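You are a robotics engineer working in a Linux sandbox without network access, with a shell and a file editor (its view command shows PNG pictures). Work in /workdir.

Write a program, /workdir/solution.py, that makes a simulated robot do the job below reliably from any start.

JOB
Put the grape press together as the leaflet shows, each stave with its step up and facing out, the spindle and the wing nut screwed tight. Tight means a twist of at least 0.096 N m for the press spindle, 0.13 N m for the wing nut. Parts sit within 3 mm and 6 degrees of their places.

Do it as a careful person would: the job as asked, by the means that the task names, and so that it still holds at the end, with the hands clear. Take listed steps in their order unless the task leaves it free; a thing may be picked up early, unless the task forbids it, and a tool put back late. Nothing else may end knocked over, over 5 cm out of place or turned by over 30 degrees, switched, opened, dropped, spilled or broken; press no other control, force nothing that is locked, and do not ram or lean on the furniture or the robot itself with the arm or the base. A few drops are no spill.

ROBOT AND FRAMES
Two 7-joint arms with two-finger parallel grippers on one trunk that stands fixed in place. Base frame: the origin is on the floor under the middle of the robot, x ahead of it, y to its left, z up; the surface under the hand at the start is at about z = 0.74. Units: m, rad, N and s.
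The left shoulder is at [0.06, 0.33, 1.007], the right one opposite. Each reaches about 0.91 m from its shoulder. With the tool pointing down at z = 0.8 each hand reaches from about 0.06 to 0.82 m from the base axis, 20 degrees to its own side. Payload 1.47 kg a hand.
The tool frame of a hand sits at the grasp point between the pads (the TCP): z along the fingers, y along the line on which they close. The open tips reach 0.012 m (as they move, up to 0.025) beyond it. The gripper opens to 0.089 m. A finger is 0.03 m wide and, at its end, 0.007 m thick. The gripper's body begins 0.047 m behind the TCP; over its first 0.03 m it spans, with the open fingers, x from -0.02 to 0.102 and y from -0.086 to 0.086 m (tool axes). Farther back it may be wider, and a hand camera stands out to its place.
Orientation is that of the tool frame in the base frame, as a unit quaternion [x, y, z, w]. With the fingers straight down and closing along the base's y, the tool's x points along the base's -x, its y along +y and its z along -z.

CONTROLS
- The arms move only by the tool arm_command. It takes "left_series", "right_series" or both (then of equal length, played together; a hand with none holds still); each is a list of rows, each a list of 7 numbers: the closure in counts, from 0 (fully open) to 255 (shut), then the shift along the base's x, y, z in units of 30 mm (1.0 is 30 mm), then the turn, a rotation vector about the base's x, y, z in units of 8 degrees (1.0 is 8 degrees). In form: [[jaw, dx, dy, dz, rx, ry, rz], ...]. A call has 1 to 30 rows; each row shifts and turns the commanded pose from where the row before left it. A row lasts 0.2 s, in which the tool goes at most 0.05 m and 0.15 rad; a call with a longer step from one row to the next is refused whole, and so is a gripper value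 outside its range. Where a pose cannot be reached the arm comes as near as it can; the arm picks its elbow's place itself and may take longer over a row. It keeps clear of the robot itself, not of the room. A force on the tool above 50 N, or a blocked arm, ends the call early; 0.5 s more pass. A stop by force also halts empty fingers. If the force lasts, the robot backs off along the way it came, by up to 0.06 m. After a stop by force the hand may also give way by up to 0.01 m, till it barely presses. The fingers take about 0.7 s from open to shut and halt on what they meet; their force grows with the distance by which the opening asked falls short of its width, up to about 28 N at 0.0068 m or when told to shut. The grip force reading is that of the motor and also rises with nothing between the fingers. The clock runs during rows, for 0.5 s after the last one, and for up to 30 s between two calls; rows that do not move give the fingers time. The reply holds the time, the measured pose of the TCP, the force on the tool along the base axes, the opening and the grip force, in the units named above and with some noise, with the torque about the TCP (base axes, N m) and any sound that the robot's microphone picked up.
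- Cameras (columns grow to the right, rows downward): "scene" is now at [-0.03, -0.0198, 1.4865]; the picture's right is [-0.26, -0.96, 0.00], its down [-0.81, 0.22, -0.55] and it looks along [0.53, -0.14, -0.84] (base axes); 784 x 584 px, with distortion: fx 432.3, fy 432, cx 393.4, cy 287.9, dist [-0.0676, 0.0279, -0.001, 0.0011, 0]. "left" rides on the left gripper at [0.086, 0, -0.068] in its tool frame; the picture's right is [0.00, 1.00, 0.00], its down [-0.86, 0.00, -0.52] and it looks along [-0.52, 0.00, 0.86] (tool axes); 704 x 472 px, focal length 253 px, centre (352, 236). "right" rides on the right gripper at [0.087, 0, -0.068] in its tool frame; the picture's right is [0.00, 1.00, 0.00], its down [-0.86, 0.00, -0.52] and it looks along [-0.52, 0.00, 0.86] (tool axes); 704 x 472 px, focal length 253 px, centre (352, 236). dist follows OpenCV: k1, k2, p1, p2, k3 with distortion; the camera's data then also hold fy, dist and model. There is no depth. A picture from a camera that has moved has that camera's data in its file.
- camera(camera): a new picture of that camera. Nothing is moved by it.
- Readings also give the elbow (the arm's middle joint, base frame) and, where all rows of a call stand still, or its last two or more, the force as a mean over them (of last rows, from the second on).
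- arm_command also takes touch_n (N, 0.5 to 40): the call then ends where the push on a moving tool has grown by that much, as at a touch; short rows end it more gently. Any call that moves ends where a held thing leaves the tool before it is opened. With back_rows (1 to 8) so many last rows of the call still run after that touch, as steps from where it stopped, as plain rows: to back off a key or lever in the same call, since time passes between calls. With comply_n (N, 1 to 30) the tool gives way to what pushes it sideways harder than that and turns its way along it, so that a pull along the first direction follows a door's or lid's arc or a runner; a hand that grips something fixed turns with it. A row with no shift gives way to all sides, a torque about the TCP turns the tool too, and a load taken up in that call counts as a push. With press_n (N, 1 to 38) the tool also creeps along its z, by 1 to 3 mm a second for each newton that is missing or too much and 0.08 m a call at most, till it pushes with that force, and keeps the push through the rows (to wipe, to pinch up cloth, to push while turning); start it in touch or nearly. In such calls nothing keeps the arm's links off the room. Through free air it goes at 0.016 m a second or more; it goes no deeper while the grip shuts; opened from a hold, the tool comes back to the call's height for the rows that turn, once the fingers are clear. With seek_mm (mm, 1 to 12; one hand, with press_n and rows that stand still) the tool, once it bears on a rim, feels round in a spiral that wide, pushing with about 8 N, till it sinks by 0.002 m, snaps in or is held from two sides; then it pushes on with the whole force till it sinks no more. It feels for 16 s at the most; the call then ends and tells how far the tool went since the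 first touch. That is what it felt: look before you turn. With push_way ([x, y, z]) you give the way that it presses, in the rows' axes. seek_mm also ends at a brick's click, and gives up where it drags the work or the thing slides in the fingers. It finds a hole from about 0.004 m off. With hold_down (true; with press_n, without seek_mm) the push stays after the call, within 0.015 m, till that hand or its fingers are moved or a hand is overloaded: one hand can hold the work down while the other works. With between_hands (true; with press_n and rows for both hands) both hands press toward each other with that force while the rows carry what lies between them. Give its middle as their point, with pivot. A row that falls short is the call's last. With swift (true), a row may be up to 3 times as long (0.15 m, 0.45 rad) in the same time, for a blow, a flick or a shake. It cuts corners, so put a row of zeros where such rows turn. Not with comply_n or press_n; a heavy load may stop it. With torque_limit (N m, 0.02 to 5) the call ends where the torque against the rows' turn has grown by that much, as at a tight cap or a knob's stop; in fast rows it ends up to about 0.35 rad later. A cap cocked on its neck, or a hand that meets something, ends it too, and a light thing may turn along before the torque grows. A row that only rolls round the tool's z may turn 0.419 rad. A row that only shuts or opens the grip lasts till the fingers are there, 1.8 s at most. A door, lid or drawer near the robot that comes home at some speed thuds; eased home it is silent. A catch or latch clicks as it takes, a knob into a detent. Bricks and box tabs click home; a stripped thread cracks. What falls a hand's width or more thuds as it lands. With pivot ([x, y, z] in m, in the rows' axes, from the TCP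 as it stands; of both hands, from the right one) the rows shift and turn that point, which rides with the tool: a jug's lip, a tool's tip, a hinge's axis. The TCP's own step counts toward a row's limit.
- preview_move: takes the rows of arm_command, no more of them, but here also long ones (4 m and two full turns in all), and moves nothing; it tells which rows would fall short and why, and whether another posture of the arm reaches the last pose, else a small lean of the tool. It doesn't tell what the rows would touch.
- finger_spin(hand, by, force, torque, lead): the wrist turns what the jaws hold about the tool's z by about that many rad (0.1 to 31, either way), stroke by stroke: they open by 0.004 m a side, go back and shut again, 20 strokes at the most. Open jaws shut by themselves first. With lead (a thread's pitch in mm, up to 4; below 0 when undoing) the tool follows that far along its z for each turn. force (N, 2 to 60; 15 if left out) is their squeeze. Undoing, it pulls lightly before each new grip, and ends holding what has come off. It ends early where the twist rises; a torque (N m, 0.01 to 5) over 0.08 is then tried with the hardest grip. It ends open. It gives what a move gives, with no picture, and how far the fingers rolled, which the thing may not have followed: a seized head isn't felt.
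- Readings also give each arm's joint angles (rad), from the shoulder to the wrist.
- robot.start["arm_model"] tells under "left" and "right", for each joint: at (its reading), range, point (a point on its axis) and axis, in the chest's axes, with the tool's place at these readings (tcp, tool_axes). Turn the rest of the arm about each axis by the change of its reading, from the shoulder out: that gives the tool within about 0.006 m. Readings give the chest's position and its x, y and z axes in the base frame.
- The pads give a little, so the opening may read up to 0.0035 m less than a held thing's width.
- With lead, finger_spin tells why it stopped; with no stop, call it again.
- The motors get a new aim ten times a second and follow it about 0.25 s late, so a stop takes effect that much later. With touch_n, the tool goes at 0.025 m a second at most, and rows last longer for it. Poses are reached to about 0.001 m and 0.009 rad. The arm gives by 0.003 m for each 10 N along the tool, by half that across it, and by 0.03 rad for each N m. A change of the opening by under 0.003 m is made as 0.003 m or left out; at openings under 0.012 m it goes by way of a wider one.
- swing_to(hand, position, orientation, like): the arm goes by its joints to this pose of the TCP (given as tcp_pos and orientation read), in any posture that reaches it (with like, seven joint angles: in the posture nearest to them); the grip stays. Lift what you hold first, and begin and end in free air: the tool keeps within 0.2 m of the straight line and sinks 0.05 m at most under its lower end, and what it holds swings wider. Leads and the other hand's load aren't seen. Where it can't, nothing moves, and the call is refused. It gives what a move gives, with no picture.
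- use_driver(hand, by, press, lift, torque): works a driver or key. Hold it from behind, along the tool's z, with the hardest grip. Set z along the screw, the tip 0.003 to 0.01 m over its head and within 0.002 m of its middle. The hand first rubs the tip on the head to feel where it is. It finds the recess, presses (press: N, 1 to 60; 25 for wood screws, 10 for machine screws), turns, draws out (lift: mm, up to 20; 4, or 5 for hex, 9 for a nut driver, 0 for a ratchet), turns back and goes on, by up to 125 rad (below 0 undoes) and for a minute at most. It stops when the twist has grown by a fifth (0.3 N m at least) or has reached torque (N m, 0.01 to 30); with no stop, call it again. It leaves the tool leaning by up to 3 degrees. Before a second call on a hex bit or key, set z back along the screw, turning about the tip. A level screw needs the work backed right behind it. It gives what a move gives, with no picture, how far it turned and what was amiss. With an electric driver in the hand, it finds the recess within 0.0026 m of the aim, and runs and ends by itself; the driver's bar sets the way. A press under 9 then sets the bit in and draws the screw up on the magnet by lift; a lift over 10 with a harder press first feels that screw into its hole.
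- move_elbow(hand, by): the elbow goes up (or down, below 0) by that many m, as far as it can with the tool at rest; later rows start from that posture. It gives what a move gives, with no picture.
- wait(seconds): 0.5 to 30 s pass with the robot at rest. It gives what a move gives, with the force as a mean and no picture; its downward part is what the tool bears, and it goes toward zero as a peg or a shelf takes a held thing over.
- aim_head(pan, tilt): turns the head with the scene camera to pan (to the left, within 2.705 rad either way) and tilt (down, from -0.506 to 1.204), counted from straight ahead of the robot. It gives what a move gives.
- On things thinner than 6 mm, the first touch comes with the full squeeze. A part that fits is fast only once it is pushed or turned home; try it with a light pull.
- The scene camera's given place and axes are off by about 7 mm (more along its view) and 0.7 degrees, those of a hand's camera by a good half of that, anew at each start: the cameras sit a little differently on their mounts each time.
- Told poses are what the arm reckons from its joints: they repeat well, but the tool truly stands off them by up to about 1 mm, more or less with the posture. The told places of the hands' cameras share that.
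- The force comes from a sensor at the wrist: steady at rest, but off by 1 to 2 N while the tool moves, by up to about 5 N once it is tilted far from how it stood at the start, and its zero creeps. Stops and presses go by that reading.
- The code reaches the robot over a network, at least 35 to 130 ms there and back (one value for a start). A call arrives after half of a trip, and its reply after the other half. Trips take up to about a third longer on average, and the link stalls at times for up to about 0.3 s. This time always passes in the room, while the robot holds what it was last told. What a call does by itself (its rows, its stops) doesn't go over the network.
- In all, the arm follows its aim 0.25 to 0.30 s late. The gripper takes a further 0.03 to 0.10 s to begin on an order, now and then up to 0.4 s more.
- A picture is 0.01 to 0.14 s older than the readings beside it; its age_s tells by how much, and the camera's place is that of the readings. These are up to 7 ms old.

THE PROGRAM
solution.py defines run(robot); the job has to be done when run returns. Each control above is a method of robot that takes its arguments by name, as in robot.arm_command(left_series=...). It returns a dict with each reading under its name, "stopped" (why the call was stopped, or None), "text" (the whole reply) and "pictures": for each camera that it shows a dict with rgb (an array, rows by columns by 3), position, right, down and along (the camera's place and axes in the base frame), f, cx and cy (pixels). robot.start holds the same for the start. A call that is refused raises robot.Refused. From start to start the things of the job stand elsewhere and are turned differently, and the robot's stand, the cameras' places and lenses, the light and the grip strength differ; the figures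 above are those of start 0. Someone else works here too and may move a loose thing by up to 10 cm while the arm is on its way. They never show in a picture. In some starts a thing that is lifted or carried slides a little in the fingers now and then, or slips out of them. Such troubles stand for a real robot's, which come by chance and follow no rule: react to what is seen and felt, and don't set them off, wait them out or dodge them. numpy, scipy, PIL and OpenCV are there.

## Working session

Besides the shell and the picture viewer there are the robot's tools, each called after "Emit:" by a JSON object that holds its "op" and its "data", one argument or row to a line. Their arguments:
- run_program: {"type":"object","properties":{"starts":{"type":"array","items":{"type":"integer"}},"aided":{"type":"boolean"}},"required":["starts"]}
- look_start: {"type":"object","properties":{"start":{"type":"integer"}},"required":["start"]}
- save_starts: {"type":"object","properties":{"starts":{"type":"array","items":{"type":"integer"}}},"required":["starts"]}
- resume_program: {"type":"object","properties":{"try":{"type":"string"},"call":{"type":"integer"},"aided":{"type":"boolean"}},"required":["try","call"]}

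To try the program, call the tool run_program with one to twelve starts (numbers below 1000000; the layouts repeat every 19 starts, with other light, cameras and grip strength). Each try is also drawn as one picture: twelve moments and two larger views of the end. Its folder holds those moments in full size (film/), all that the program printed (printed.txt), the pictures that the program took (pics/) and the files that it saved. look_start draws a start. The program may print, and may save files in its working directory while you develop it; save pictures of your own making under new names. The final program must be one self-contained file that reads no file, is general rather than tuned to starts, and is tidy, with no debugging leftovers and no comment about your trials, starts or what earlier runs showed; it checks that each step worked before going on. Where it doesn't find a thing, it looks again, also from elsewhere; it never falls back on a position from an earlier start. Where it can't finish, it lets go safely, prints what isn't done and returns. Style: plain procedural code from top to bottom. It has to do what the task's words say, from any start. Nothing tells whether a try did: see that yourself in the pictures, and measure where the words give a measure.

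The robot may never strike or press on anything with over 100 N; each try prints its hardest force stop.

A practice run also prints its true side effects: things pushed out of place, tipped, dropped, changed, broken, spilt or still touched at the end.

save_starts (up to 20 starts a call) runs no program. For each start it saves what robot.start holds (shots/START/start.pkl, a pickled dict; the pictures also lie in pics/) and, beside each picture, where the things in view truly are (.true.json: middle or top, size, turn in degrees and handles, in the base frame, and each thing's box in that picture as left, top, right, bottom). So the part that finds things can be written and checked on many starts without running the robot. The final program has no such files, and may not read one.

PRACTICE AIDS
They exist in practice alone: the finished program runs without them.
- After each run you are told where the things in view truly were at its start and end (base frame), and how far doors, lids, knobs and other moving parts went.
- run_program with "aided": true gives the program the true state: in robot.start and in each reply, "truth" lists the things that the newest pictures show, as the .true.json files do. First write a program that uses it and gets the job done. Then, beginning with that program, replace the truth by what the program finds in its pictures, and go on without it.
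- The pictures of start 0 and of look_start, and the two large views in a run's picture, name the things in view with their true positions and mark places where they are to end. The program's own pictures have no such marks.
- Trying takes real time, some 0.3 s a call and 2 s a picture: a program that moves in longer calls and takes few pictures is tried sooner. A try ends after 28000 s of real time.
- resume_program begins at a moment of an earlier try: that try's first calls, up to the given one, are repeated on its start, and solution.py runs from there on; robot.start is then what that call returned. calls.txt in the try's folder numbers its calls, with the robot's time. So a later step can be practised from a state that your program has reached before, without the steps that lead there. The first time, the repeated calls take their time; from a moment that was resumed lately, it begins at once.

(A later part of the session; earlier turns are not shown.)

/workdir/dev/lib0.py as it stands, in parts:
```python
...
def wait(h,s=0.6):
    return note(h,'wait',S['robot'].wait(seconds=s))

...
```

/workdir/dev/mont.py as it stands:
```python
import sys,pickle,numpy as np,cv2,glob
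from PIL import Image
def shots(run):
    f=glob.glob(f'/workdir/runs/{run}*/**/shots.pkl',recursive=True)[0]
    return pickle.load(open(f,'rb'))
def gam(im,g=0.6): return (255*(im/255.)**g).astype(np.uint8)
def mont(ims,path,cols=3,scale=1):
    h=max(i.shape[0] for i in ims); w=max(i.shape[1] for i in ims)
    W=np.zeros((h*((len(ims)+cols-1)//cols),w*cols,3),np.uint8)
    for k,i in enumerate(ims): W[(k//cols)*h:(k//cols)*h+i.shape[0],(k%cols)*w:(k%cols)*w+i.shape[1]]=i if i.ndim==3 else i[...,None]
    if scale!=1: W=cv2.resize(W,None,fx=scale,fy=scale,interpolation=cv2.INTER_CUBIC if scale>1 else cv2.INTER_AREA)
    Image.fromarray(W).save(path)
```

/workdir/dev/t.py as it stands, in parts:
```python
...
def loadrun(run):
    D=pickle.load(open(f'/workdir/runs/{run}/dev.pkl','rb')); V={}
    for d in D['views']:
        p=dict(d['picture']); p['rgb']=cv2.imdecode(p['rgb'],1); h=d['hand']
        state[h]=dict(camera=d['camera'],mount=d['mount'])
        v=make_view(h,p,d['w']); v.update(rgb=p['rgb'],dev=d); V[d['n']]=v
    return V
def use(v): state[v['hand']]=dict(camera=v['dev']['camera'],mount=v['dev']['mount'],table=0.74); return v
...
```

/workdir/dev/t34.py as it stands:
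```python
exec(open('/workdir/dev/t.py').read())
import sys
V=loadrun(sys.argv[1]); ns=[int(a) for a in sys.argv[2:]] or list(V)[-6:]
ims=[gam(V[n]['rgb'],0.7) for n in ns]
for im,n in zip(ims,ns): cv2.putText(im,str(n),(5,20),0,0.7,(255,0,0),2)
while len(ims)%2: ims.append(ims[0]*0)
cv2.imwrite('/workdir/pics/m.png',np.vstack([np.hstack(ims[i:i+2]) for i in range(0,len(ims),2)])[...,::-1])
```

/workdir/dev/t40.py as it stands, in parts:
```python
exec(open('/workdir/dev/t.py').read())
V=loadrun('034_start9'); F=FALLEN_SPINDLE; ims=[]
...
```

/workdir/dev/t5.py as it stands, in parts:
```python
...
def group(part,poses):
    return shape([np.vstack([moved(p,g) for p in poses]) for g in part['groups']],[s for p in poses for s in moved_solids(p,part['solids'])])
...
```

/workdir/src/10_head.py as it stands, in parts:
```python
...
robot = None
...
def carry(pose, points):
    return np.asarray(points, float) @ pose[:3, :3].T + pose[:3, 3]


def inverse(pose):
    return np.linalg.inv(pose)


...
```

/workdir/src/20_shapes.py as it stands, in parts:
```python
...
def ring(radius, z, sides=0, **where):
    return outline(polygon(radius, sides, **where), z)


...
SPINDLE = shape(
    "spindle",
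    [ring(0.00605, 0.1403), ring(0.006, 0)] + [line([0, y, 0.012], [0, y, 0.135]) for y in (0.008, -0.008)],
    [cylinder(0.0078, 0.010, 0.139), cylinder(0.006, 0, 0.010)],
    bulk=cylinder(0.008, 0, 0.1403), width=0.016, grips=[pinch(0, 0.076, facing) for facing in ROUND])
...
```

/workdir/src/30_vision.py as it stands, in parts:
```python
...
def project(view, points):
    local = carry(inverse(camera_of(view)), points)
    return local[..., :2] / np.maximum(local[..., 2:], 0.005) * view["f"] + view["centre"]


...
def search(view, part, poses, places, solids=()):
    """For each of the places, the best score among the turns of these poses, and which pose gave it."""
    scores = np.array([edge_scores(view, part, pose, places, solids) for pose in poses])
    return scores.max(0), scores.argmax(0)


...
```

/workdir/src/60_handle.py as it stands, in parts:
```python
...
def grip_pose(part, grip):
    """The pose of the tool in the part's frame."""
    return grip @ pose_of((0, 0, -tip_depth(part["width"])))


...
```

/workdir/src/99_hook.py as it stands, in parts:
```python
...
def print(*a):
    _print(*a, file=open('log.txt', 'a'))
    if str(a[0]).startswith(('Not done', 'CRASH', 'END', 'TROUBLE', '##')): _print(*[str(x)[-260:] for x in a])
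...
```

View /workdir/runs/035_start165/film.png

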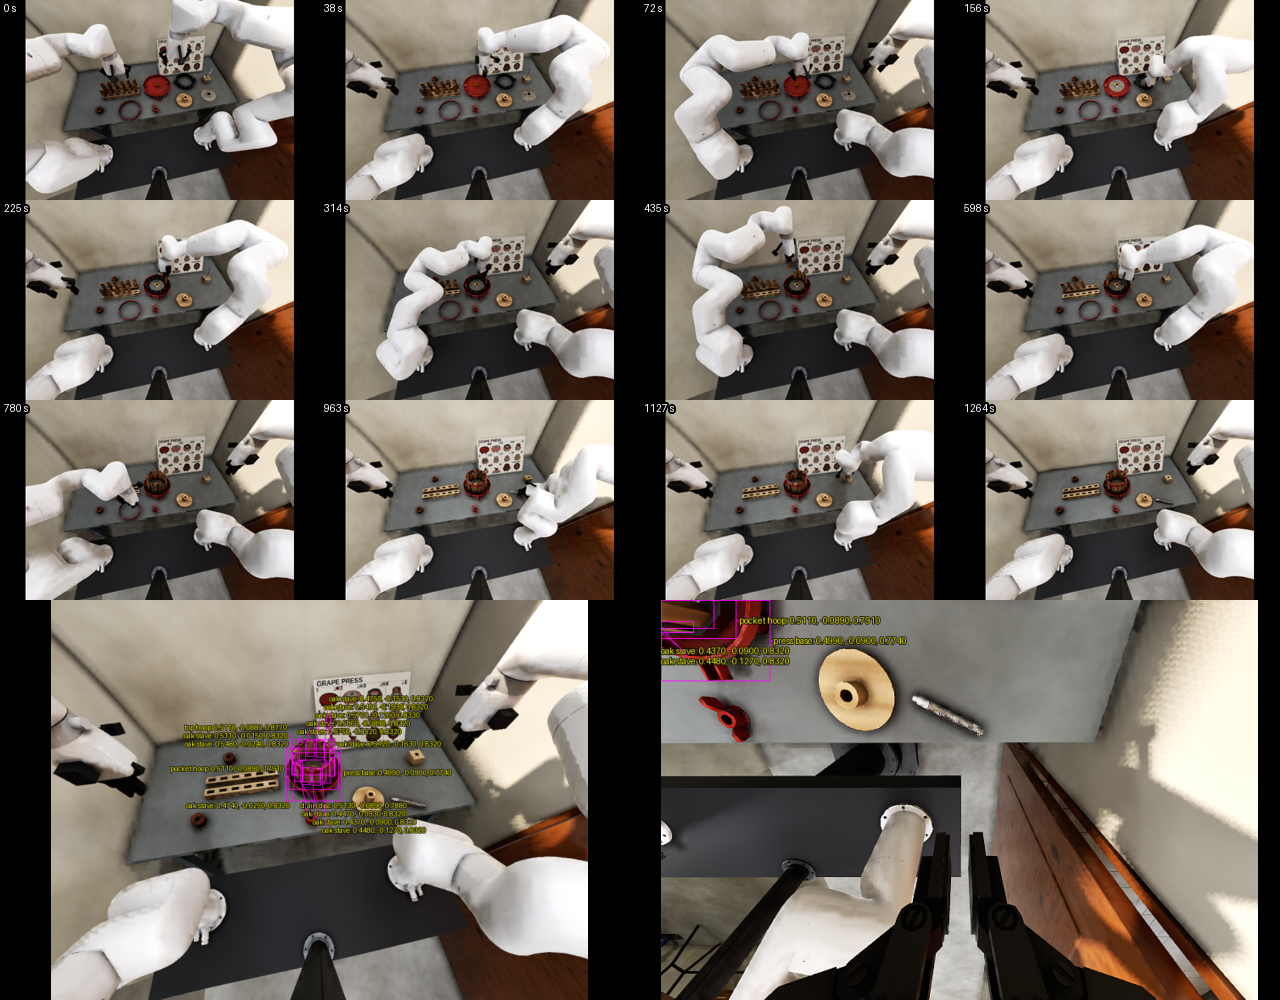

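```bash
cd /workdir; for s in 164 167 168 169; do awk '/STEP 16/{p=1} p' runs/035_start$s/log.txt | grep -v "candidates" | cut -c1-200 | sed -n '6,7p;11,22p'; echo; done; python3 dev/t34.py 035_start165 440 449 471 481
```

```text
   FIT v414 sight/refit spindle's stand [628.1 -491.8 740.2|-11.5 t0.0] q0.97 moved [0.2 -0.3 -0.2|0.1 t0.0]
 c415 796 r fetch/grasp [628.3 -491.4 888.2|93.4 t0.0] F[0.1, 0.0, 0.3] T[0.0, 0.02, 0.05] w35.6 
 c419 805 r grasp/rise [628.1 -491.4 908.3|93.4 t0.0] F[0.2, 0.3, -1.7] T[-0.04, 0.02, 0.04] w15.6 
 c420 807 r bring/travel [627.9 -491.5 1056.4|93.4 t0.0] F[0.3, 0.3, -1.8] T[-0.02, 0.04, 0.04] w15.6 
 c421 810 r travel/swing [557.7 -37.1 1055.5|162.9 t0.3] F[0.4, 0.6, -1.5] T[-0.09, 0.06, 0.05] w15.6 
 c422 813 r bring/travel [556.8 -35.5 958.2|162.9 t0.3] F[0.3, 0.8, -1.4] T[-0.11, 0.05, 0.04] w15.6 
   FIT v423 bring/see_press press [558.3 -36.7 740.7|-1.7 t0.0] q0.72 moved [0.2 0.3 0.3|-0.2 t0.0]
 c424 818 r screw_in_spindle/set_in [558.8 -36.9 906.4|163.3 t0.3] F[0.2, 0.2, -1.7] T[-0.02, 0.04, 0.04] w15.6 
 c425 819 r screw_in_spindle/set_in [557.9 -36.9 905.8|163.3 t0.3] F[0.3, 0.3, -1.7] T[-0.04, 0.05, 0.03] w15.6 
 c426 822 r sink/rise [557.5 -36.5 898.3|163.3 t0.3] F[0.2, 1.1, -2.2] T[0.03, -0.03, 0.03] w15.6 ['stopped in row 9 (right hand): TOUCH']
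 c427 823 r sink/rise [557.6 -36.5 898.3|163.3 t0.3] F[-1.9, -0.5, 3.1] T[-0.01, 0.07, 0.04] w15.6 
  SET spindle right calls 4 off [0.2 0.  0.5]
 c428 824 r screw_down/set_jaws [557.6 -36.5 898.3|163.3 t0.3] F[-1.9, -0.6, 3.2] T[-0.02, 0.07, 0.03] w15.6 
 c429 829 r stroke/turn [558.1 -36.6 897.3|-16.6 t0.2] F[-1.6, -0.9, 3.5] T[-0.06, 0.02, 0.04] w15.6 

   FIT v444 sight/refit spindle's stand [518.1 -584.5 740.7|-12.4 t0.0] q0.90 moved [0.4 -0.1 0.2|0.7 t0.0]
 c445 822 r fetch/grasp [518.5 -584.4 888.6|92.4 t0.3] F[1.1, -0.4, -0.4] T[0.07, 0.17, -0.01] w35.9 
 c449 830 r grasp/rise [518.4 -584.5 908.5|92.4 t0.3] F[1.2, -0.3, -2.5] T[0.08, 0.18, -0.01] w15.6 
 c450 832 r bring/travel [517.9 -584.0 1056.6|92.4 t0.3] F[1.0, -0.5, -2.4] T[0.1, 0.15, -0.01] w15.6 
 c451 834 r travel/swing [490.3 -130.0 1057.1|163.9 t0.2] F[1.3, -0.5, -2.4] T[0.09, 0.2, -0.01] w15.6 
 c452 838 r bring/travel [489.7 -129.2 957.4|163.9 t0.2] F[1.1, -0.5, -2.6] T[0.09, 0.15, 0.01] w15.6 
   FIT v453 bring/see_press press [490.9 -130.8 740.3|-1.2 t0.0] q0.70 moved [0.6 0.3 -0.2|-0.2 t0.0]
 c454 843 r screw_in_spindle/set_in [492.1 -130.9 905.4|163.8 t0.2] F[0.9, -0.4, -2.2] T[0.08, 0.13, -0.01] w15.6 
 c455 844 r screw_in_spindle/set_in [490.9 -130.8 904.7|163.8 t0.2] F[0.9, -0.4, -2.4] T[0.07, 0.13, -0.01] w15.6 
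 c456 846 r sink/rise [491.0 -131.0 898.7|163.8 t0.2] F[0.2, -1.4, -1.0] T[0.09, 0.11, 0.0] w15.6 ['stopped in row 8 (right hand): TOUCH']
 c457 847 r sink/rise [491.0 -131.0 898.7|163.8 t0.2] F[-1.1, -1.8, 3.5] T[0.07, 0.19, -0.01] w15.6 
  SET spindle right calls 4 off [-0.  -0.2  0.9]
 c458 848 r screw_down/set_jaws [491.0 -131.0 898.7|163.8 t0.2] F[-1.2, -1.9, 3.4] T[0.08, 0.17, 0.0] w15.6 
 c459 853 r stroke/turn [490.8 -131.0 897.8|-16.1 t0.3] F[-1.2, -1.6, 3.4] T[0.09, 0.2, 0.01] w15.6 

   FIT v552 sight/refit spindle's stand [690.9 -472.8 740.5|-13.2 t0.0] q0.95 moved [0.4 -0.6 -0.4|0.7 t0.0]
 c553 1024 r fetch/grasp [690.5 -472.8 888.3|107.1 t0.2] F[-0.3, -0.6, 0.2] T[0.09, -0.04, 0.01] w36.1 
 c557 1032 r grasp/rise [690.7 -473.2 908.3|106.9 t0.2] F[-0.4, -0.5, -2.0] T[0.07, -0.07, 0.01] w16.0 
 c558 1034 r bring/travel [685.5 -471.2 1055.0|106.9 t3.0] F[-0.5, -0.5, -1.7] T[0.07, -0.07, 0.01] w16.0 
 c559 1036 r travel/swing [612.6 -37.2 1056.1|149.5 t0.2] F[-0.4, -0.6, -2.0] T[0.09, -0.05, 0.01] w16.0 
 c560 1038 r bring/travel [613.2 -38.3 958.0|149.5 t0.2] F[-0.4, -0.6, -1.6] T[0.1, -0.06, 0.01] w16.0 
   FIT v561 bring/see_press press [611.8 -40.2 740.7|-0.1 t0.0] q0.81 moved [-0.2 0.4 -0.2|-0.3 t0.0]
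 c562 1043 r screw_in_spindle/set_in [613.3 -39.5 906.1|150.0 t0.1] F[-0.4, -0.8, -1.5] T[0.12, -0.06, 0.01] w16.0 
 c563 1044 r screw_in_spindle/set_in [612.2 -40.7 906.1|150.0 t0.1] F[-0.2, -0.7, -1.7] T[0.11, -0.03, 0.01] w16.0 
 c564 1048 r sink/rise [612.4 -40.1 898.5|150.0 t0.1] F[0.5, 0.8, -1.2] T[0.14, -0.09, 0.01] w16.0 ['stopped in row 13 (right hand): TOUCH']
 c565 1049 r sink/rise [612.4 -40.1 898.5|150.0 t0.1] F[-1.6, -0.9, 3.2] T[0.09, 0.03, 0.01] w16.0 
  SET spindle right calls 4 off [-0.1  0.4  1.1]
 c566 1050 r screw_down/set_jaws [612.4 -40.1 898.5|150.0 t0.1] F[-1.7, -0.9, 3.2] T[0.08, 0.01, 0.01] w16.0 
 c567 1054 r stroke/turn [612.2 -39.9 897.5|-29.8 t0.2] F[-2.4, -0.6, 5.0] T[0.01, 0.0, 0.01] w16.0 

   FIT v489 sight/refit spindle's stand [444.5 -458.1 740.6|3.7 t0.0] q0.93 moved [-0.1 0.0 0.0|0.5 t0.0]
 c490 906 r fetch/grasp [444.3 -458.2 889.2|78.4 t0.1] F[0.2, 0.3, 0.5] T[-0.06, 0.05, -0.01] w35.5 
 c494 915 r grasp/rise [444.4 -457.6 908.9|78.9 t0.1] F[0.3, 0.3, -1.8] T[-0.05, 0.05, -0.02] w15.6 
 c495 917 r bring/travel [444.1 -458.0 1056.2|78.9 t0.1] F[0.2, 0.2, -1.7] T[-0.04, 0.04, 0.0] w15.6 
 c496 919 r travel/swing [462.2 11.1 1056.4|164.4 t0.3] F[0.1, 0.3, -1.8] T[-0.04, 0.03, -0.02] w15.6 
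 c497 921 r bring/travel [462.4 10.1 957.5|164.4 t0.3] F[0.0, 0.2, -1.4] T[-0.03, 0.0, -0.01] w15.6 
   FIT v498 bring/see_press press [461.0 10.1 740.7|-0.4 t0.0] q0.72 moved [0.1 0.1 0.2|-0.5 t0.0]
 c499 926 r screw_in_spindle/set_in [461.1 10.0 905.2|164.4 t0.3] F[0.3, 0.0, -1.5] T[0.0, 0.05, -0.01] w15.6 
 c500 928 r screw_in_spindle/set_in [461.1 10.0 905.3|164.4 t0.3] F[0.3, -0.1, -1.6] T[0.0, 0.06, -0.01] w15.6 
 c501 930 r sink/rise [461.7 10.2 898.6|164.4 t0.3] F[0.5, -0.3, -0.9] T[-0.03, 0.02, -0.02] w15.6 ['stopped in row 9 (right hand): TOUCH']
 c502 932 r sink/rise [461.7 10.2 898.6|164.4 t0.2] F[1.5, -0.7, 3.1] T[-0.09, 0.05, -0.01] w15.6 
  SET spindle right calls 4 off [-0.4  0.2  0.9]
 c503 933 r screw_down/set_jaws [461.7 10.2 898.6|164.4 t0.2] F[1.7, -0.8, 3.0] T[-0.08, 0.07, -0.01] w15.6 
 c504 937 r stroke/turn [461.9 10.0 897.7|-15.4 t0.3] F[2.4, -0.5, 3.4] T[-0.08, 0.07, -0.01] w15.6 
```

View /workdir/pics/m.png

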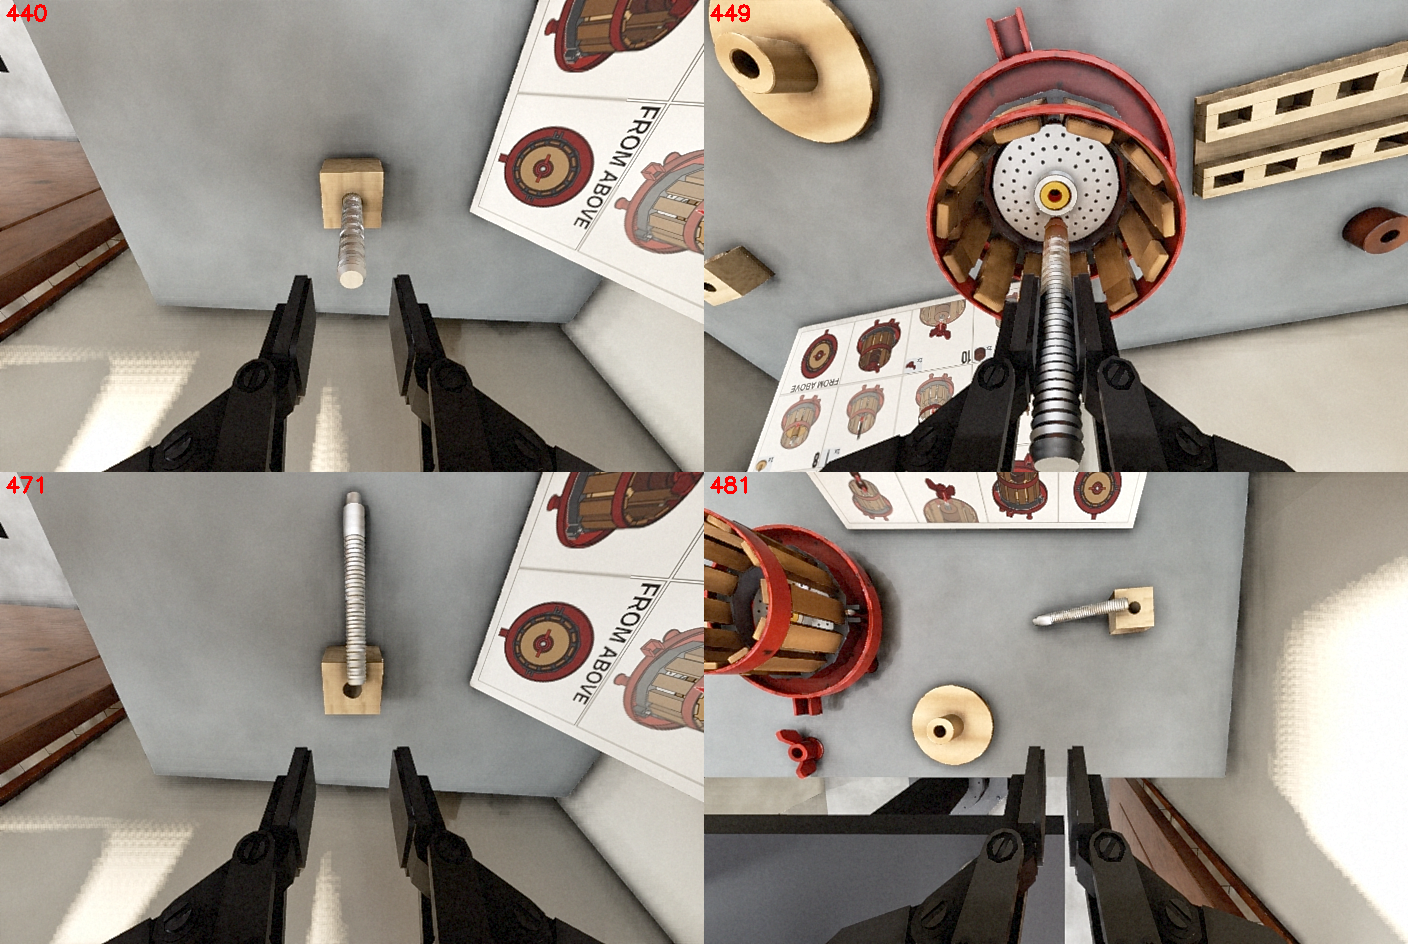

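```bash
cd /workdir; cat dev/resume.py; cat > dev/t41.py <<'E'
exec(open('/workdir/dev/t.py').read())
import re
ims=[]
for s in (165,164,167,168,169,170,172,173):
    run='035_start%d'%s; V=loadrun(run)
    log=open('/workdir/runs/%s/log.txt'%run).read(); log=log[log.index('STEP 16'):]
    n=int(re.search(r'FIT v(\d+) bring',log).group(1)); v=use(V[n])
    p=v['tool']@inverse(grip_pose(SPINDLE,SPINDLE['grips'][0]))
    im=gam(v['rgb'],0.7).copy()
    for z in (0,0.01,0.1403):
        for q in project(v,carry(p,ring(0.006 if z!=0.01 else 0.008,z)[:,:3])): cv2.circle(im,(int(q[0]*8),int(q[1]*8)),3,(0,255,0),-1,cv2.LINE_AA,3)
    im=cv2.resize(im[160:472,310:400],None,fx=2.2,fy=2.6,interpolation=cv2.INTER_CUBIC); cv2.putText(im,str(s),(5,20),0,0.7,(255,0,0),2); ims.append(im)
cv2.imwrite('/workdir/pics/m.png',np.hstack(ims)[...,::-1])
E
python3 dev/t41.py
```

```text
import sys,pickle,glob,base64,zlib
run,key=sys.argv[1:3]
D=pickle.load(open(f'/workdir/runs/{run}/dev.pkl','rb'))
k=[k for k in D['snaps'] if (key.startswith('c') and key[1:].isdigit() and k[0]==int(key[1:])) or key in k[2]][0]; blob=D['snaps'][k]
s=''.join(open(f).read() for f in sorted(glob.glob('/workdir/src/*.py')))
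s=s.replace('#RESUME',f'RESUME = ({k[0]}, {k[1]}, {base64.b64encode(zlib.compress(blob)).decode()!r})')
if len(sys.argv)>3: s+=open(sys.argv[3]).read()
open('/workdir/solution.py','w').write(s); print(run,k)
```

View /workdir/pics/m.png

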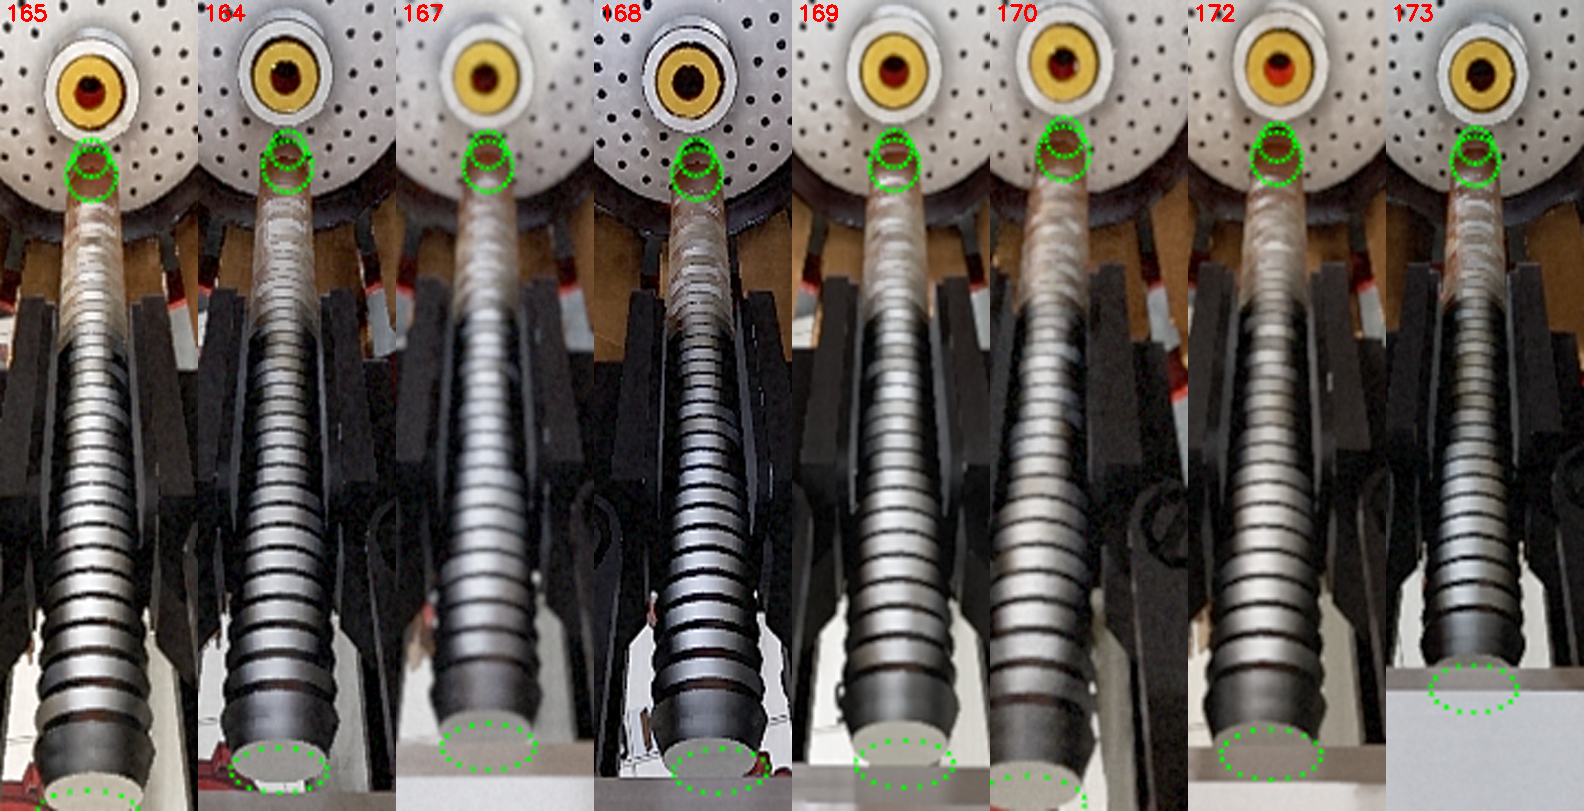

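```bash
cd /workdir; sed -n '448,458p' runs/035_start165/calls.txt | cut -c1-160; cat > solution.py <<'E'
import numpy as np
def run(robot):
    robot.camera(camera='right')
    z=[255,0,0,0,0,0,0]
    for i in range(4):
        r=robot.arm_command(right_series=[[255,0,0,-0.0333,0,0,0]]*3+[z,z],touch_n=4)
        print(r['right_tcp_pos'],r['right_wrist_force'],r['right_ft_torque'],r['right_grip_width'],r['stopped'])
        robot.camera(camera='right')
E
```

```text
448 842.7 s arm_command
449 842.7 s camera
450 847.8 s arm_command
451 848.9 s arm_command
452 852.1 s arm_command
453 853.3 s arm_command
454 854.5 s arm_command
455 857.9 s arm_command
456 859.1 s arm_command
457 861.5 s arm_command
458 863.7 s arm_command
```

Emit:
{"op": "resume_program", "data": {
  "try": "035_start165",
  "call": 453
}}

```text
start 165: the program ran to its end; ended at 860 s after 9 calls; force stops 0; side effects: pr spindle is still touched; picture: runs/036_start165/film.png
truly, at the start (base frame, m): press base middle [0.499, -0.09, 0.774], turned -90.0 degrees; drain disc middle [0.371, -0.503, 0.748], turned -180.0 degrees; pocket hoop middle [0.541, -0.349, 0.751], turned -92.0 degrees; oak stave middle [0.496, 0.337, 0.798], turned -91.0 degrees; oak stave middle [0.495, 0.287, 0.798], turned -91.0 degrees; oak stave middle [0.495, 0.237, 0.798], turned -91.0 degrees; oak stave middle [0.494, 0.187, 0.798], turned -91.0 degrees; oak stave middle [0.493, 0.137, 0.798], turned -91.0 degrees; oak stave middle [0.493, 0.087, 0.798], turned -91.0 degrees; oak stave middle [0.556, 0.336, 0.798], turned -91.0 degrees; oak stave middle [0.555, 0.286, 0.798], turned -91.0 degrees; oak stave middle [0.555, 0.236, 0.798], turned -91.0 degrees; oak stave middle [0.554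, 0.186, 0.798], turned -91.0 degrees; oak stave middle [0.553, 0.136, 0.798], turned -91.0 degrees; oak stave middle [0.553, 0.086, 0.798], turned -91.0 degrees; top hoop middle [0.343, 0.148, 0.75], turned 121.0 degrees
truly, at the end (base frame, m): press base middle [0.499, -0.09, 0.774], turned -90.0 degrees; drain disc middle [0.513, -0.089, 0.788], turned -82.0 degrees; pocket hoop middle [0.511, -0.089, 0.791], turned -90.0 degrees; oak stave middle [0.548, -0.024, 0.832], turned 150.0 degrees; oak stave middle [0.575, -0.052, 0.832], turned 120.0 degrees; oak stave middle [0.586, -0.089, 0.832], turned 90.0 degrees; oak stave middle [0.576, -0.126, 0.833], turned 60.0 degrees; oak stave middle [0.549, -0.153, 0.832], turned 30.0 degrees; oak stave middle [0.512, -0.163, 0.832], turned 0.0 degrees; oak stave middle [0.474, -0.025, 0.832], turned -150.0 degrees; oak stave middle [0.447, -0.053, 0.832], turned -120.0 degrees; oak stave middle [0.437, -0.09, 0.832], turned -90.0 degrees; oak stave middle [0.448, -0.127, 0.832], turned -60.0 degrees; oak stave middle [0.511, -0.015, 0.832], turned -180.0 degrees; oak stave middle [0.475, -0.153, 0.832], turned -30.0 degrees; top hoop middle [0.511, -0.088, 0.877], turned 32.0 degrees
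[0.5137, -0.0892, 0.8924] [-0.8, 0.7, -2.2] [-0.09, -0.12, -0.01] 0.0157 None
[0.5137, -0.0894, 0.8893] [-0.8, 0.7, -2.1] [-0.09, -0.12, -0.01] 0.0157 None
[0.5136, -0.0895, 0.8862] [-0.8, 0.8, -2.2] [-0.1, -0.12, -0.01] 0.0157 None
[0.5138, -0.0892, 0.883] [-0.7, 0.8, -2.2] [-0.12, -0.11, -0.01] 0.0157 None
```

```bash
cd /workdir; ls runs/036_start165/pics | head -20; python3 - <<'E'
import cv2,glob,numpy as np
f=sorted(glob.glob('/workdir/runs/036_start165/pics/*right.png'))
ims=[cv2.imread(x) for x in (f[0],f[-1])]
cv2.imwrite('/workdir/pics/m.png',np.hstack(ims))
E
```

```text
505_right.json
505_right.png
507_right.json
507_right.png
509_right.json
509_right.png
511_right.json
511_right.png
513_right.json
513_right.png
```

View /workdir/pics/m.png

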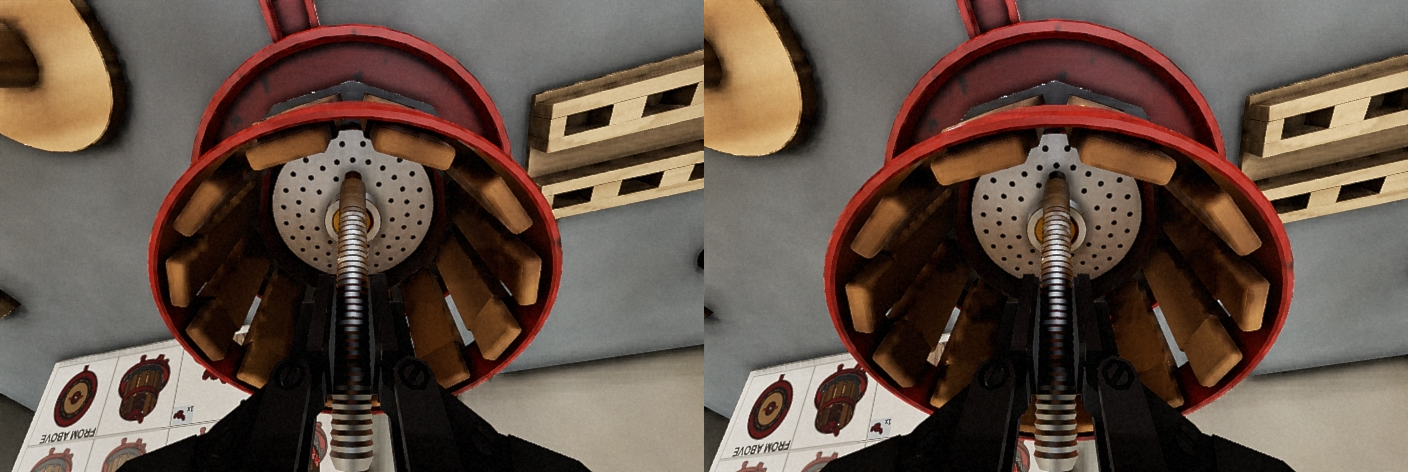

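```bash
cd /workdir; cat > solution.py <<'E'
import numpy as np
def run(robot):
    robot.camera(camera='right')
    z=[255,0,0,0,0,0,0]
    for i in range(11):
        r=robot.arm_command(right_series=[[255,0,0,-0.0333,0,0,0]]+[z])
        print(r['time'],r['right_tcp_pos'],r['right_wrist_force'],r['right_ft_torque'],r['right_grip_width'],r['stopped'])
        if i in (5,10): robot.camera(camera='right')
E
```

```text
(no output)
```

Emit:
{"op": "resume_program", "data": {
  "try": "035_start165",
  "call": 451
}}

```text
start 165: the program ran to its end; ended at 860 s after 14 calls; force stops 0; side effects: pr spindle is still touched; picture: runs/037_start165/film.png
truly, at the start (base frame, m): press base middle [0.499, -0.09, 0.774], turned -90.0 degrees; drain disc middle [0.371, -0.503, 0.748], turned -180.0 degrees; pocket hoop middle [0.541, -0.349, 0.751], turned -92.0 degrees; oak stave middle [0.496, 0.337, 0.798], turned -91.0 degrees; oak stave middle [0.495, 0.287, 0.798], turned -91.0 degrees; oak stave middle [0.495, 0.237, 0.798], turned -91.0 degrees; oak stave middle [0.494, 0.187, 0.798], turned -91.0 degrees; oak stave middle [0.493, 0.137, 0.798], turned -91.0 degrees; oak stave middle [0.493, 0.087, 0.798], turned -91.0 degrees; oak stave middle [0.556, 0.336, 0.798], turned -91.0 degrees; oak stave middle [0.555, 0.286, 0.798], turned -91.0 degrees; oak stave middle [0.555, 0.236, 0.798], turned -91.0 degrees; oak stave middle [0.554, 0.186, 0.798], turned -91.0 degrees; oak stave middle [0.553, 0.136, 0.798], turned -91.0 degrees; oak stave middle [0.553, 0.086, 0.798], turned -91.0 degrees; top hoop middle [0.343, 0.148, 0.75], turned 121.0 degrees
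truly, at the end (base frame, m): press base middle [0.499, -0.09, 0.774], turned -90.0 degrees; drain disc middle [0.513, -0.089, 0.788], turned -82.0 degrees; pocket hoop middle [0.511, -0.089, 0.791], turned -90.0 degrees; oak stave middle [0.548, -0.024, 0.832], turned 150.0 degrees; oak stave middle [0.575, -0.052, 0.832], turned 120.0 degrees; oak stave middle [0.586, -0.089, 0.832], turned 90.0 degrees; oak stave middle [0.576, -0.126, 0.833], turned 60.0 degrees; oak stave middle [0.549, -0.153, 0.832], turned 30.0 degrees; oak stave middle [0.512, -0.163, 0.832], turned 0.0 degrees; oak stave middle [0.474, -0.025, 0.832], turned -150.0 degrees; oak stave middle [0.447, -0.053, 0.832], turned -120.0 degrees; oak stave middle [0.437, -0.09, 0.832], turned -90.0 degrees; oak stave middle [0.448, -0.127, 0.832], turned -60.0 degrees; oak stave middle [0.511, -0.015, 0.832], turned -180.0 degrees; oak stave middle [0.475, -0.153, 0.832], turned -30.0 degrees; top hoop middle [0.511, -0.088, 0.877], turned 32.0 degrees
850.0 [0.5138, -0.0895, 0.9041] [-0.7, 0.8, -2.1] [-0.11, -0.1, 0.0] 0.016 None
851.0 [0.5141, -0.0894, 0.9033] [-0.7, 0.8, -2.1] [-0.11, -0.09, -0.01] 0.016 None
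852.0 [0.5139, -0.0893, 0.9026] [-0.8, 0.8, -2.1] [-0.1, -0.11, -0.01] 0.016 None
853.0 [0.514, -0.0896, 0.9013] [-0.5, 0.8, -2.1] [-0.11, -0.08, -0.01] 0.016 None
854.0 [0.514, -0.0895, 0.9004] [-0.6, 1.0, -2.1] [-0.14, -0.1, -0.02] 0.0157 None
854.9 [0.5141, -0.0895, 0.8987] [-0.6, 0.8, -2.3] [-0.12, -0.09, -0.01] 0.0157 None
856.0 [0.514, -0.0897, 0.8982] [-0.6, 0.8, -2.1] [-0.12, -0.08, -0.01] 0.0157 None
857.0 [0.5137, -0.0899, 0.8972] [-0.7, 0.9, -2.2] [-0.12, -0.11, -0.01] 0.0157 None
858.0 [0.5138, -0.0898, 0.8967] [-0.6, 0.8, -2.2] [-0.11, -0.09, -0.01] 0.0157 None
859.0 [0.5138, -0.0897, 0.8948] [-0.8, 0.7, -2.1] [-0.1, -0.12, -0.01] 0.0157 None
859.9 [0.5139, -0.0898, 0.894] [-0.8, 0.6, -2.1] [-0.09, -0.13, -0.01] 0.0157 None
```

```bash
cd /workdir; grep "press press\|calibrate press\|STEP\|SET" runs/035_start165/log.txt | cut -c1-150 | head -120
```

```text
STEP 00 the search for the parts  call 0 cpu 0
   FIT v7 get_ready/calibrate press base [513.9 -89.3 745.1|-0.1 t0.8] q0.91 moved [-0.1 0.4 -0.9|-0.1 t0.8]
   FIT v10 get_ready/calibrate press base [514.5 -88.5 744.9|0.3 t0.2] q0.95 moved [0.5 0.2 -1.1|0.3 t0.2]
   FIT v13 get_ready/calibrate press base [514.3 -89.2 745.7|0.6 t0.4] q0.95 moved [0.3 0.4 -0.3|0.6 t0.4]
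   FIT v16 get_ready/calibrate press base [513.5 -90.0 745.0|0.2 t0.3] q0.89 moved [0.5 -0.4 -1.0|0.2 t0.3]
   FIT v19 get_ready/calibrate press base [511.6 -90.6 745.3|0.1 t0.2] q0.96 moved [0.7 0.1 -0.7|0.1 t0.2]
   FIT v23 get_ready/calibrate press base [513.2 -89.1 745.6|0.2 t0.2] q0.96 moved [0.2 -0.4 -0.4|0.2 t0.2]
   FIT v26 get_ready/calibrate press base [512.0 -86.3 744.1|0.3 t0.2] q0.96 moved [-0.0 0.4 1.1|0.3 t0.2]
   FIT v30 get_ready/calibrate press base [514.1 -89.6 745.1|0.2 t0.2] q0.95 moved [0.1 0.1 -0.9|0.2 t0.2]
   FIT v30 get_ready/calibrate press base [513.9 -88.8 740.7|0.1 t0.0] q0.82 moved [0.0 0.1 0.3|-0.1 t0.0]
   FIT v34 get_ready/calibrate press base [505.4 -87.5 734.9|0.0 t0.2] q0.90 moved [-0.5 -0.8 0.2|-0.1 t0.2]
   FIT v37 get_ready/calibrate press base [512.9 -93.8 734.3|-0.0 t0.4] q0.89 moved [-0.1 -0.0 -0.4|-0.1 t0.4]
   FIT v40 get_ready/calibrate press base [508.6 -93.5 734.9|0.0 t0.2] q0.90 moved [-0.3 0.3 0.2|-0.1 t0.2]
   FIT v43 get_ready/calibrate press base [511.3 -95.7 735.6|-0.2 t0.6] q0.86 moved [0.4 0.1 0.8|-0.3 t0.6]
   FIT v46 get_ready/calibrate press base [508.0 -89.8 732.9|-0.1 t0.3] q0.95 moved [0.0 -0.0 1.2|-0.2 t0.3]
   FIT v50 get_ready/calibrate press base [510.8 -82.2 734.2|0.0 t0.5] q0.96 moved [-0.1 0.5 -0.5|-0.1 t0.5]
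   FIT v53 get_ready/calibrate press base [510.1 -85.0 732.7|-0.1 t0.5] q0.94 moved [-0.8 0.8 1.0|-0.2 t0.5]
   FIT v57 get_ready/calibrate press base [514.7 -84.1 734.7|0.0 t0.4] q0.98 moved [-0.2 0.7 -0.0|-0.1 t0.4]
   FIT v57 get_ready/calibrate press base [510.9 -88.3 740.9|0.1 t0.0] q0.92 moved [-0.0 0.1 0.1|0.1 t0.0]
STEP 01 the drain disc  call 64 cpu 28
   FIT v77 bring/see_press press [513.9 -89.0 740.1|0.1 t0.0] q0.92 moved [-0.0 -0.2 -0.6|-0.0 t0.0]
  SET drain disc right calls 4 off [-0.5  0.3  0.5]
   FIT v85 confirm/see_press press [513.7 -89.1 740.2|0.1 t0.0] q0.89 moved [-0.2 -0.1 -0.5|-0.0 t0.0]
STEP 02 the pocket hoop  call 85 cpu 29
   FIT v99 bring/see_press press [513.0 -88.7 740.6|0.1 t0.0] q0.80 moved [0.3 0.4 -0.1|-0.0 t0.0]
  SET pocket hoop right calls 4 off [ 0.3  0.6 -0.3]
   FIT v107 confirm/see_press press [513.7 -88.6 740.8|0.1 t0.0] q0.90 moved [-0.4 0.2 0.0|-0.0 t0.0]
STEP 03 the back staves -90 call 107 cpu 31
   FIT v121 stand_stave/see_press press [513.4 -89.4 740.7|0.1 t0.0] q0.88 moved [-0.2 0.2 -0.0|0.0 t0.0]
  SET stave right calls 19 off [-1.5  0.1 -0.2]
   FIT v146 confirm/see_press press [513.3 -89.1 740.8|0.2 t0.0] q0.90 moved [-0.1 0.3 0.0|0.1 t0.0]
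STEP 04 the back staves -60 call 146 cpu 31
   FIT v160 stand_stave/see_press press [510.6 -88.7 741.2|0.1 t0.0] q0.86 moved [-0.4 -0.4 0.3|0.0 t0.0]
  SET stave left calls 10 off [-1.2  1.  -0. ]
   FIT v176 confirm/see_press press [510.5 -88.5 741.0|0.1 t0.0] q0.86 moved [-0.0 0.2 0.2|-0.0 t0.0]
STEP 05 the back staves -30 call 176 cpu 32
   FIT v189 stand_stave/see_press press [510.6 -88.7 741.3|0.1 t0.0] q0.87 moved [0.1 -0.2 0.4|0.0 t0.0]
  SET stave left calls 4 off [-0.   0.9  0.4]
   FIT v199 confirm/see_press press [510.4 -88.5 741.0|0.4 t0.0] q0.86 moved [-0.2 0.2 0.2|0.3 t0.0]
STEP 06 the back staves 0 call 199 cpu 33
   FIT v212 stand_stave/see_press press [510.5 -88.9 741.1|0.4 t0.0] q0.85 moved [0.1 -0.4 0.2|-0.0 t0.0]
  SET stave left calls 4 off [0.  0.6 0. ]
   FIT v222 confirm/see_press press [510.9 -88.7 740.9|0.6 t0.0] q0.82 moved [0.5 0.3 0.0|0.2 t0.0]
STEP 07 the back staves 30 call 222 cpu 33
   FIT v235 stand_stave/see_press press [511.0 -88.9 740.8|0.6 t0.0] q0.81 moved [0.0 -0.2 -0.1|-0.1 t0.0]
  SET stave left calls 4 off [-0.7  0.3 -0. ]
   FIT v245 confirm/see_press press [510.9 -88.7 741.1|0.5 t0.0] q0.87 moved [-0.1 0.1 0.2|-0.1 t0.0]
STEP 08 the back staves 60 call 245 cpu 34
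   FIT v258 stand_stave/see_press press [510.5 -88.3 740.9|0.4 t0.0] q0.78 moved [-0.4 -0.6 0.0|-0.1 t0.0]
  SET stave left calls 4 off [ 0.5 -0.2  0. ]
   FIT v268 confirm/see_press press [510.5 -88.0 740.6|0.4 t0.0] q0.79 moved [0.0 0.3 -0.3|-0.0 t0.0]
STEP 09 the back staves 90 call 268 cpu 35
   FIT v281 stand_stave/see_press press [511.1 -88.4 741.0|0.4 t0.0] q0.84 moved [0.6 -0.4 0.1|0.1 t0.0]
  SET stave left calls 10 off [-0.9 -0.2  0. ]
   FIT v297 confirm/see_press press [511.0 -88.4 741.0|0.4 t0.0] q0.85 moved [-0.1 -0.0 0.1|0.0 t0.0]
STEP 10 the front staves -120 call 297 cpu 36
   FIT v311 stand_stave/see_press press [513.5 -89.1 740.6|0.7 t0.0] q0.82 moved [0.2 -0.0 -0.1|0.5 t0.0]
  SET stave right calls 4 off [ 0.7 -0.3 -0.1]
   FIT v321 confirm/see_press press [513.6 -89.3 740.7|0.7 t0.0] q0.81 moved [0.0 -0.1 0.0|0.0 t0.0]
STEP 11 the front staves -150 call 321 cpu 36
   FIT v335 stand_stave/see_press press [510.4 -88.2 741.2|0.6 t0.0] q0.74 moved [-0.6 -0.8 0.4|0.2 t0.0]
  SET stave left calls 4 off [ 0.1 -0.1 -0.1]
   FIT v345 confirm/see_press press [510.7 -88.0 741.0|0.3 t0.0] q0.76 moved [0.3 0.2 0.2|-0.3 t0.0]
STEP 12 the front staves 180 call 345 cpu 37
   FIT v358 stand_stave/see_press press [510.3 -88.2 741.6|0.3 t0.0] q0.73 moved [-0.3 -0.2 0.7|0.0 t0.0]
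  SET stave left calls 4 off [ 0.3 -0.5 -0. ]
   FIT v368 confirm/see_press press [510.5 -88.0 741.0|0.3 t0.0] q0.77 moved [0.2 0.2 0.1|-0.0 t0.0]
STEP 13 the front staves 150 call 368 cpu 38
   FIT v381 stand_stave/see_press press [510.6 -88.0 741.3|0.2 t0.0] q0.80 moved [0.1 0.0 0.4|-0.1 t0.0]
  SET stave left calls 4 off [-0.1 -0.9  0.2]
   FIT v391 confirm/see_press press [510.8 -88.0 741.2|0.2 t0.0] q0.82 moved [0.1 -0.0 0.3|-0.0 t0.0]
STEP 14 the front staves 120 call 391 cpu 39
   FIT v404 stand_stave/see_press press [510.7 -87.8 741.3|0.1 t0.0] q0.81 moved [-0.0 0.2 0.4|-0.1 t0.0]
  SET stave left calls 4 off [-0.1 -1.4 -0.3]
   FIT v414 confirm/see_press press [511.0 -87.8 741.0|0.0 t0.0] q0.81 moved [0.3 -0.0 0.1|-0.0 t0.0]
STEP 15 the top hoop  call 414 cpu 40
   FIT v427 bring/see_press press [510.7 -88.0 741.1|0.2 t0.0] q0.80 moved [-0.3 -0.2 0.2|0.1 t0.0]
  SET top hoop left calls 4 off [-0.3  0.2 -1.4]
   FIT v435 confirm/see_press press [510.8 -87.9 741.3|0.2 t0.0] q0.82 moved [0.1 0.1 0.4|0.0 t0.0]
STEP 16 the spindle  call 435 cpu 44
   FIT v449 bring/see_press press [513.6 -88.9 740.5|0.4 t0.0] q0.79 moved [0.0 0.3 -0.2|-0.3 t0.0]
  SET spindle right calls 4 off [-1.1 -0.7 -1.4]
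  SET spindle right calls 4 off [ 0.6  0.8 -2.3]
STEP 16 the spindle  call 466 cpu 44
STEP 16 the spindle  call 477 cpu 45
  SET fallen spindle right calls 4 off [0.2 0.2 0.1]
  SET spindle right calls 123 off [-22.4  -2.8  31.4]
  SET spindle right calls 4 off [ 0.1  0.3 -0.1]
STEP 16 the spindle  call 651 cpu 49
STEP 16 the spindle  call 667 cpu 49
```

```bash
cd /workdir; cat > dev/x_off.py <<'E'
import numpy as np
DX,DY=%s
def run(robot):
    z=[255,0,0,0,0,0,0]
    r=robot.arm_command(right_series=[[255,DX/30,DY/30,0,0,0,0],z,z])
    print(r['right_tcp_pos'])
    r=robot.arm_command(right_series=[[255,0,0,-0.0333,0,0,0]]*10+[z,z],touch_n=4)
    r2=robot.wait(seconds=0.5)
    print(r['stopped'],r2['right_tcp_pos'],r2['right_wrist_force'],r2['right_ft_torque'],r2['right_grip_width'])
E
sed 's/%s/-1.2,0.7/' dev/x_off.py > solution.py
```

```text
(no output)
```

Emit:
{"op": "resume_program", "data": {
  "try": "035_start165",
  "call": 451
}}

```text
start 165: the program ran to its end; ended at 853 s after 3 calls; force stops 0; side effects: pr spindle is still touched; picture: runs/038_start165/film.png
truly, at the start (base frame, m): press base middle [0.499, -0.09, 0.774], turned -90.0 degrees; drain disc middle [0.371, -0.503, 0.748], turned -180.0 degrees; pocket hoop middle [0.541, -0.349, 0.751], turned -92.0 degrees; oak stave middle [0.496, 0.337, 0.798], turned -91.0 degrees; oak stave middle [0.495, 0.287, 0.798], turned -91.0 degrees; oak stave middle [0.495, 0.237, 0.798], turned -91.0 degrees; oak stave middle [0.494, 0.187, 0.798], turned -91.0 degrees; oak stave middle [0.493, 0.137, 0.798], turned -91.0 degrees; oak stave middle [0.493, 0.087, 0.798], turned -91.0 degrees; oak stave middle [0.556, 0.336, 0.798], turned -91.0 degrees; oak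 stave middle [0.555, 0.286, 0.798], turned -91.0 degrees; oak stave middle [0.555, 0.236, 0.798], turned -91.0 degrees; oak stave middle [0.554, 0.186, 0.798], turned -91.0 degrees; oak stave middle [0.553, 0.136, 0.798], turned -91.0 degrees; oak stave middle [0.553, 0.086, 0.798], turned -91.0 degrees; top hoop middle [0.343, 0.148, 0.75], turned 121.0 degrees
truly, at the end (base frame, m): press base middle [0.499, -0.09, 0.774], turned -90.0 degrees; drain disc middle [0.513, -0.089, 0.788], turned -82.0 degrees; pocket hoop middle [0.511, -0.089, 0.791], turned -90.0 degrees; oak stave middle [0.548, -0.024, 0.832], turned 150.0 degrees; oak stave middle [0.575, -0.052, 0.832], turned 120.0 degrees; oak stave middle [0.586, -0.089, 0.832], turned 90.0 degrees; oak stave middle [0.576, -0.126, 0.833], turned 60.0 degrees; oak stave middle [0.549, -0.153, 0.832], turned 30.0 degrees; oak stave middle [0.512, -0.163, 0.832], turned 0.0 degrees; oak stave middle [0.474, -0.025, 0.832], turned -150.0 degrees; oak stave middle [0.447, -0.053, 0.832], turned -120.0 degrees; oak stave middle [0.437, -0.09, 0.832], turned -90.0 degrees; oak stave middle [0.448, -0.126, 0.832], turned -60.0 degrees; oak stave middle [0.511, -0.015, 0.832], turned -180.0 degrees; oak stave middle [0.475, -0.153, 0.832], turned -30.0 degrees; top hoop middle [0.511, -0.088, 0.877], turned 32.0 degrees
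[0.5131, -0.0882, 0.9056]
stopped in row 8 (right hand): the force on the tool changed by as much as was asked; the commanded pose now lies on the row's line, as far along as the tool got [0.5124, -0.0893, 0.899] [-1.4, -1.5, -2.5] [-0.18, -0.07, -0.01] 0.016
```

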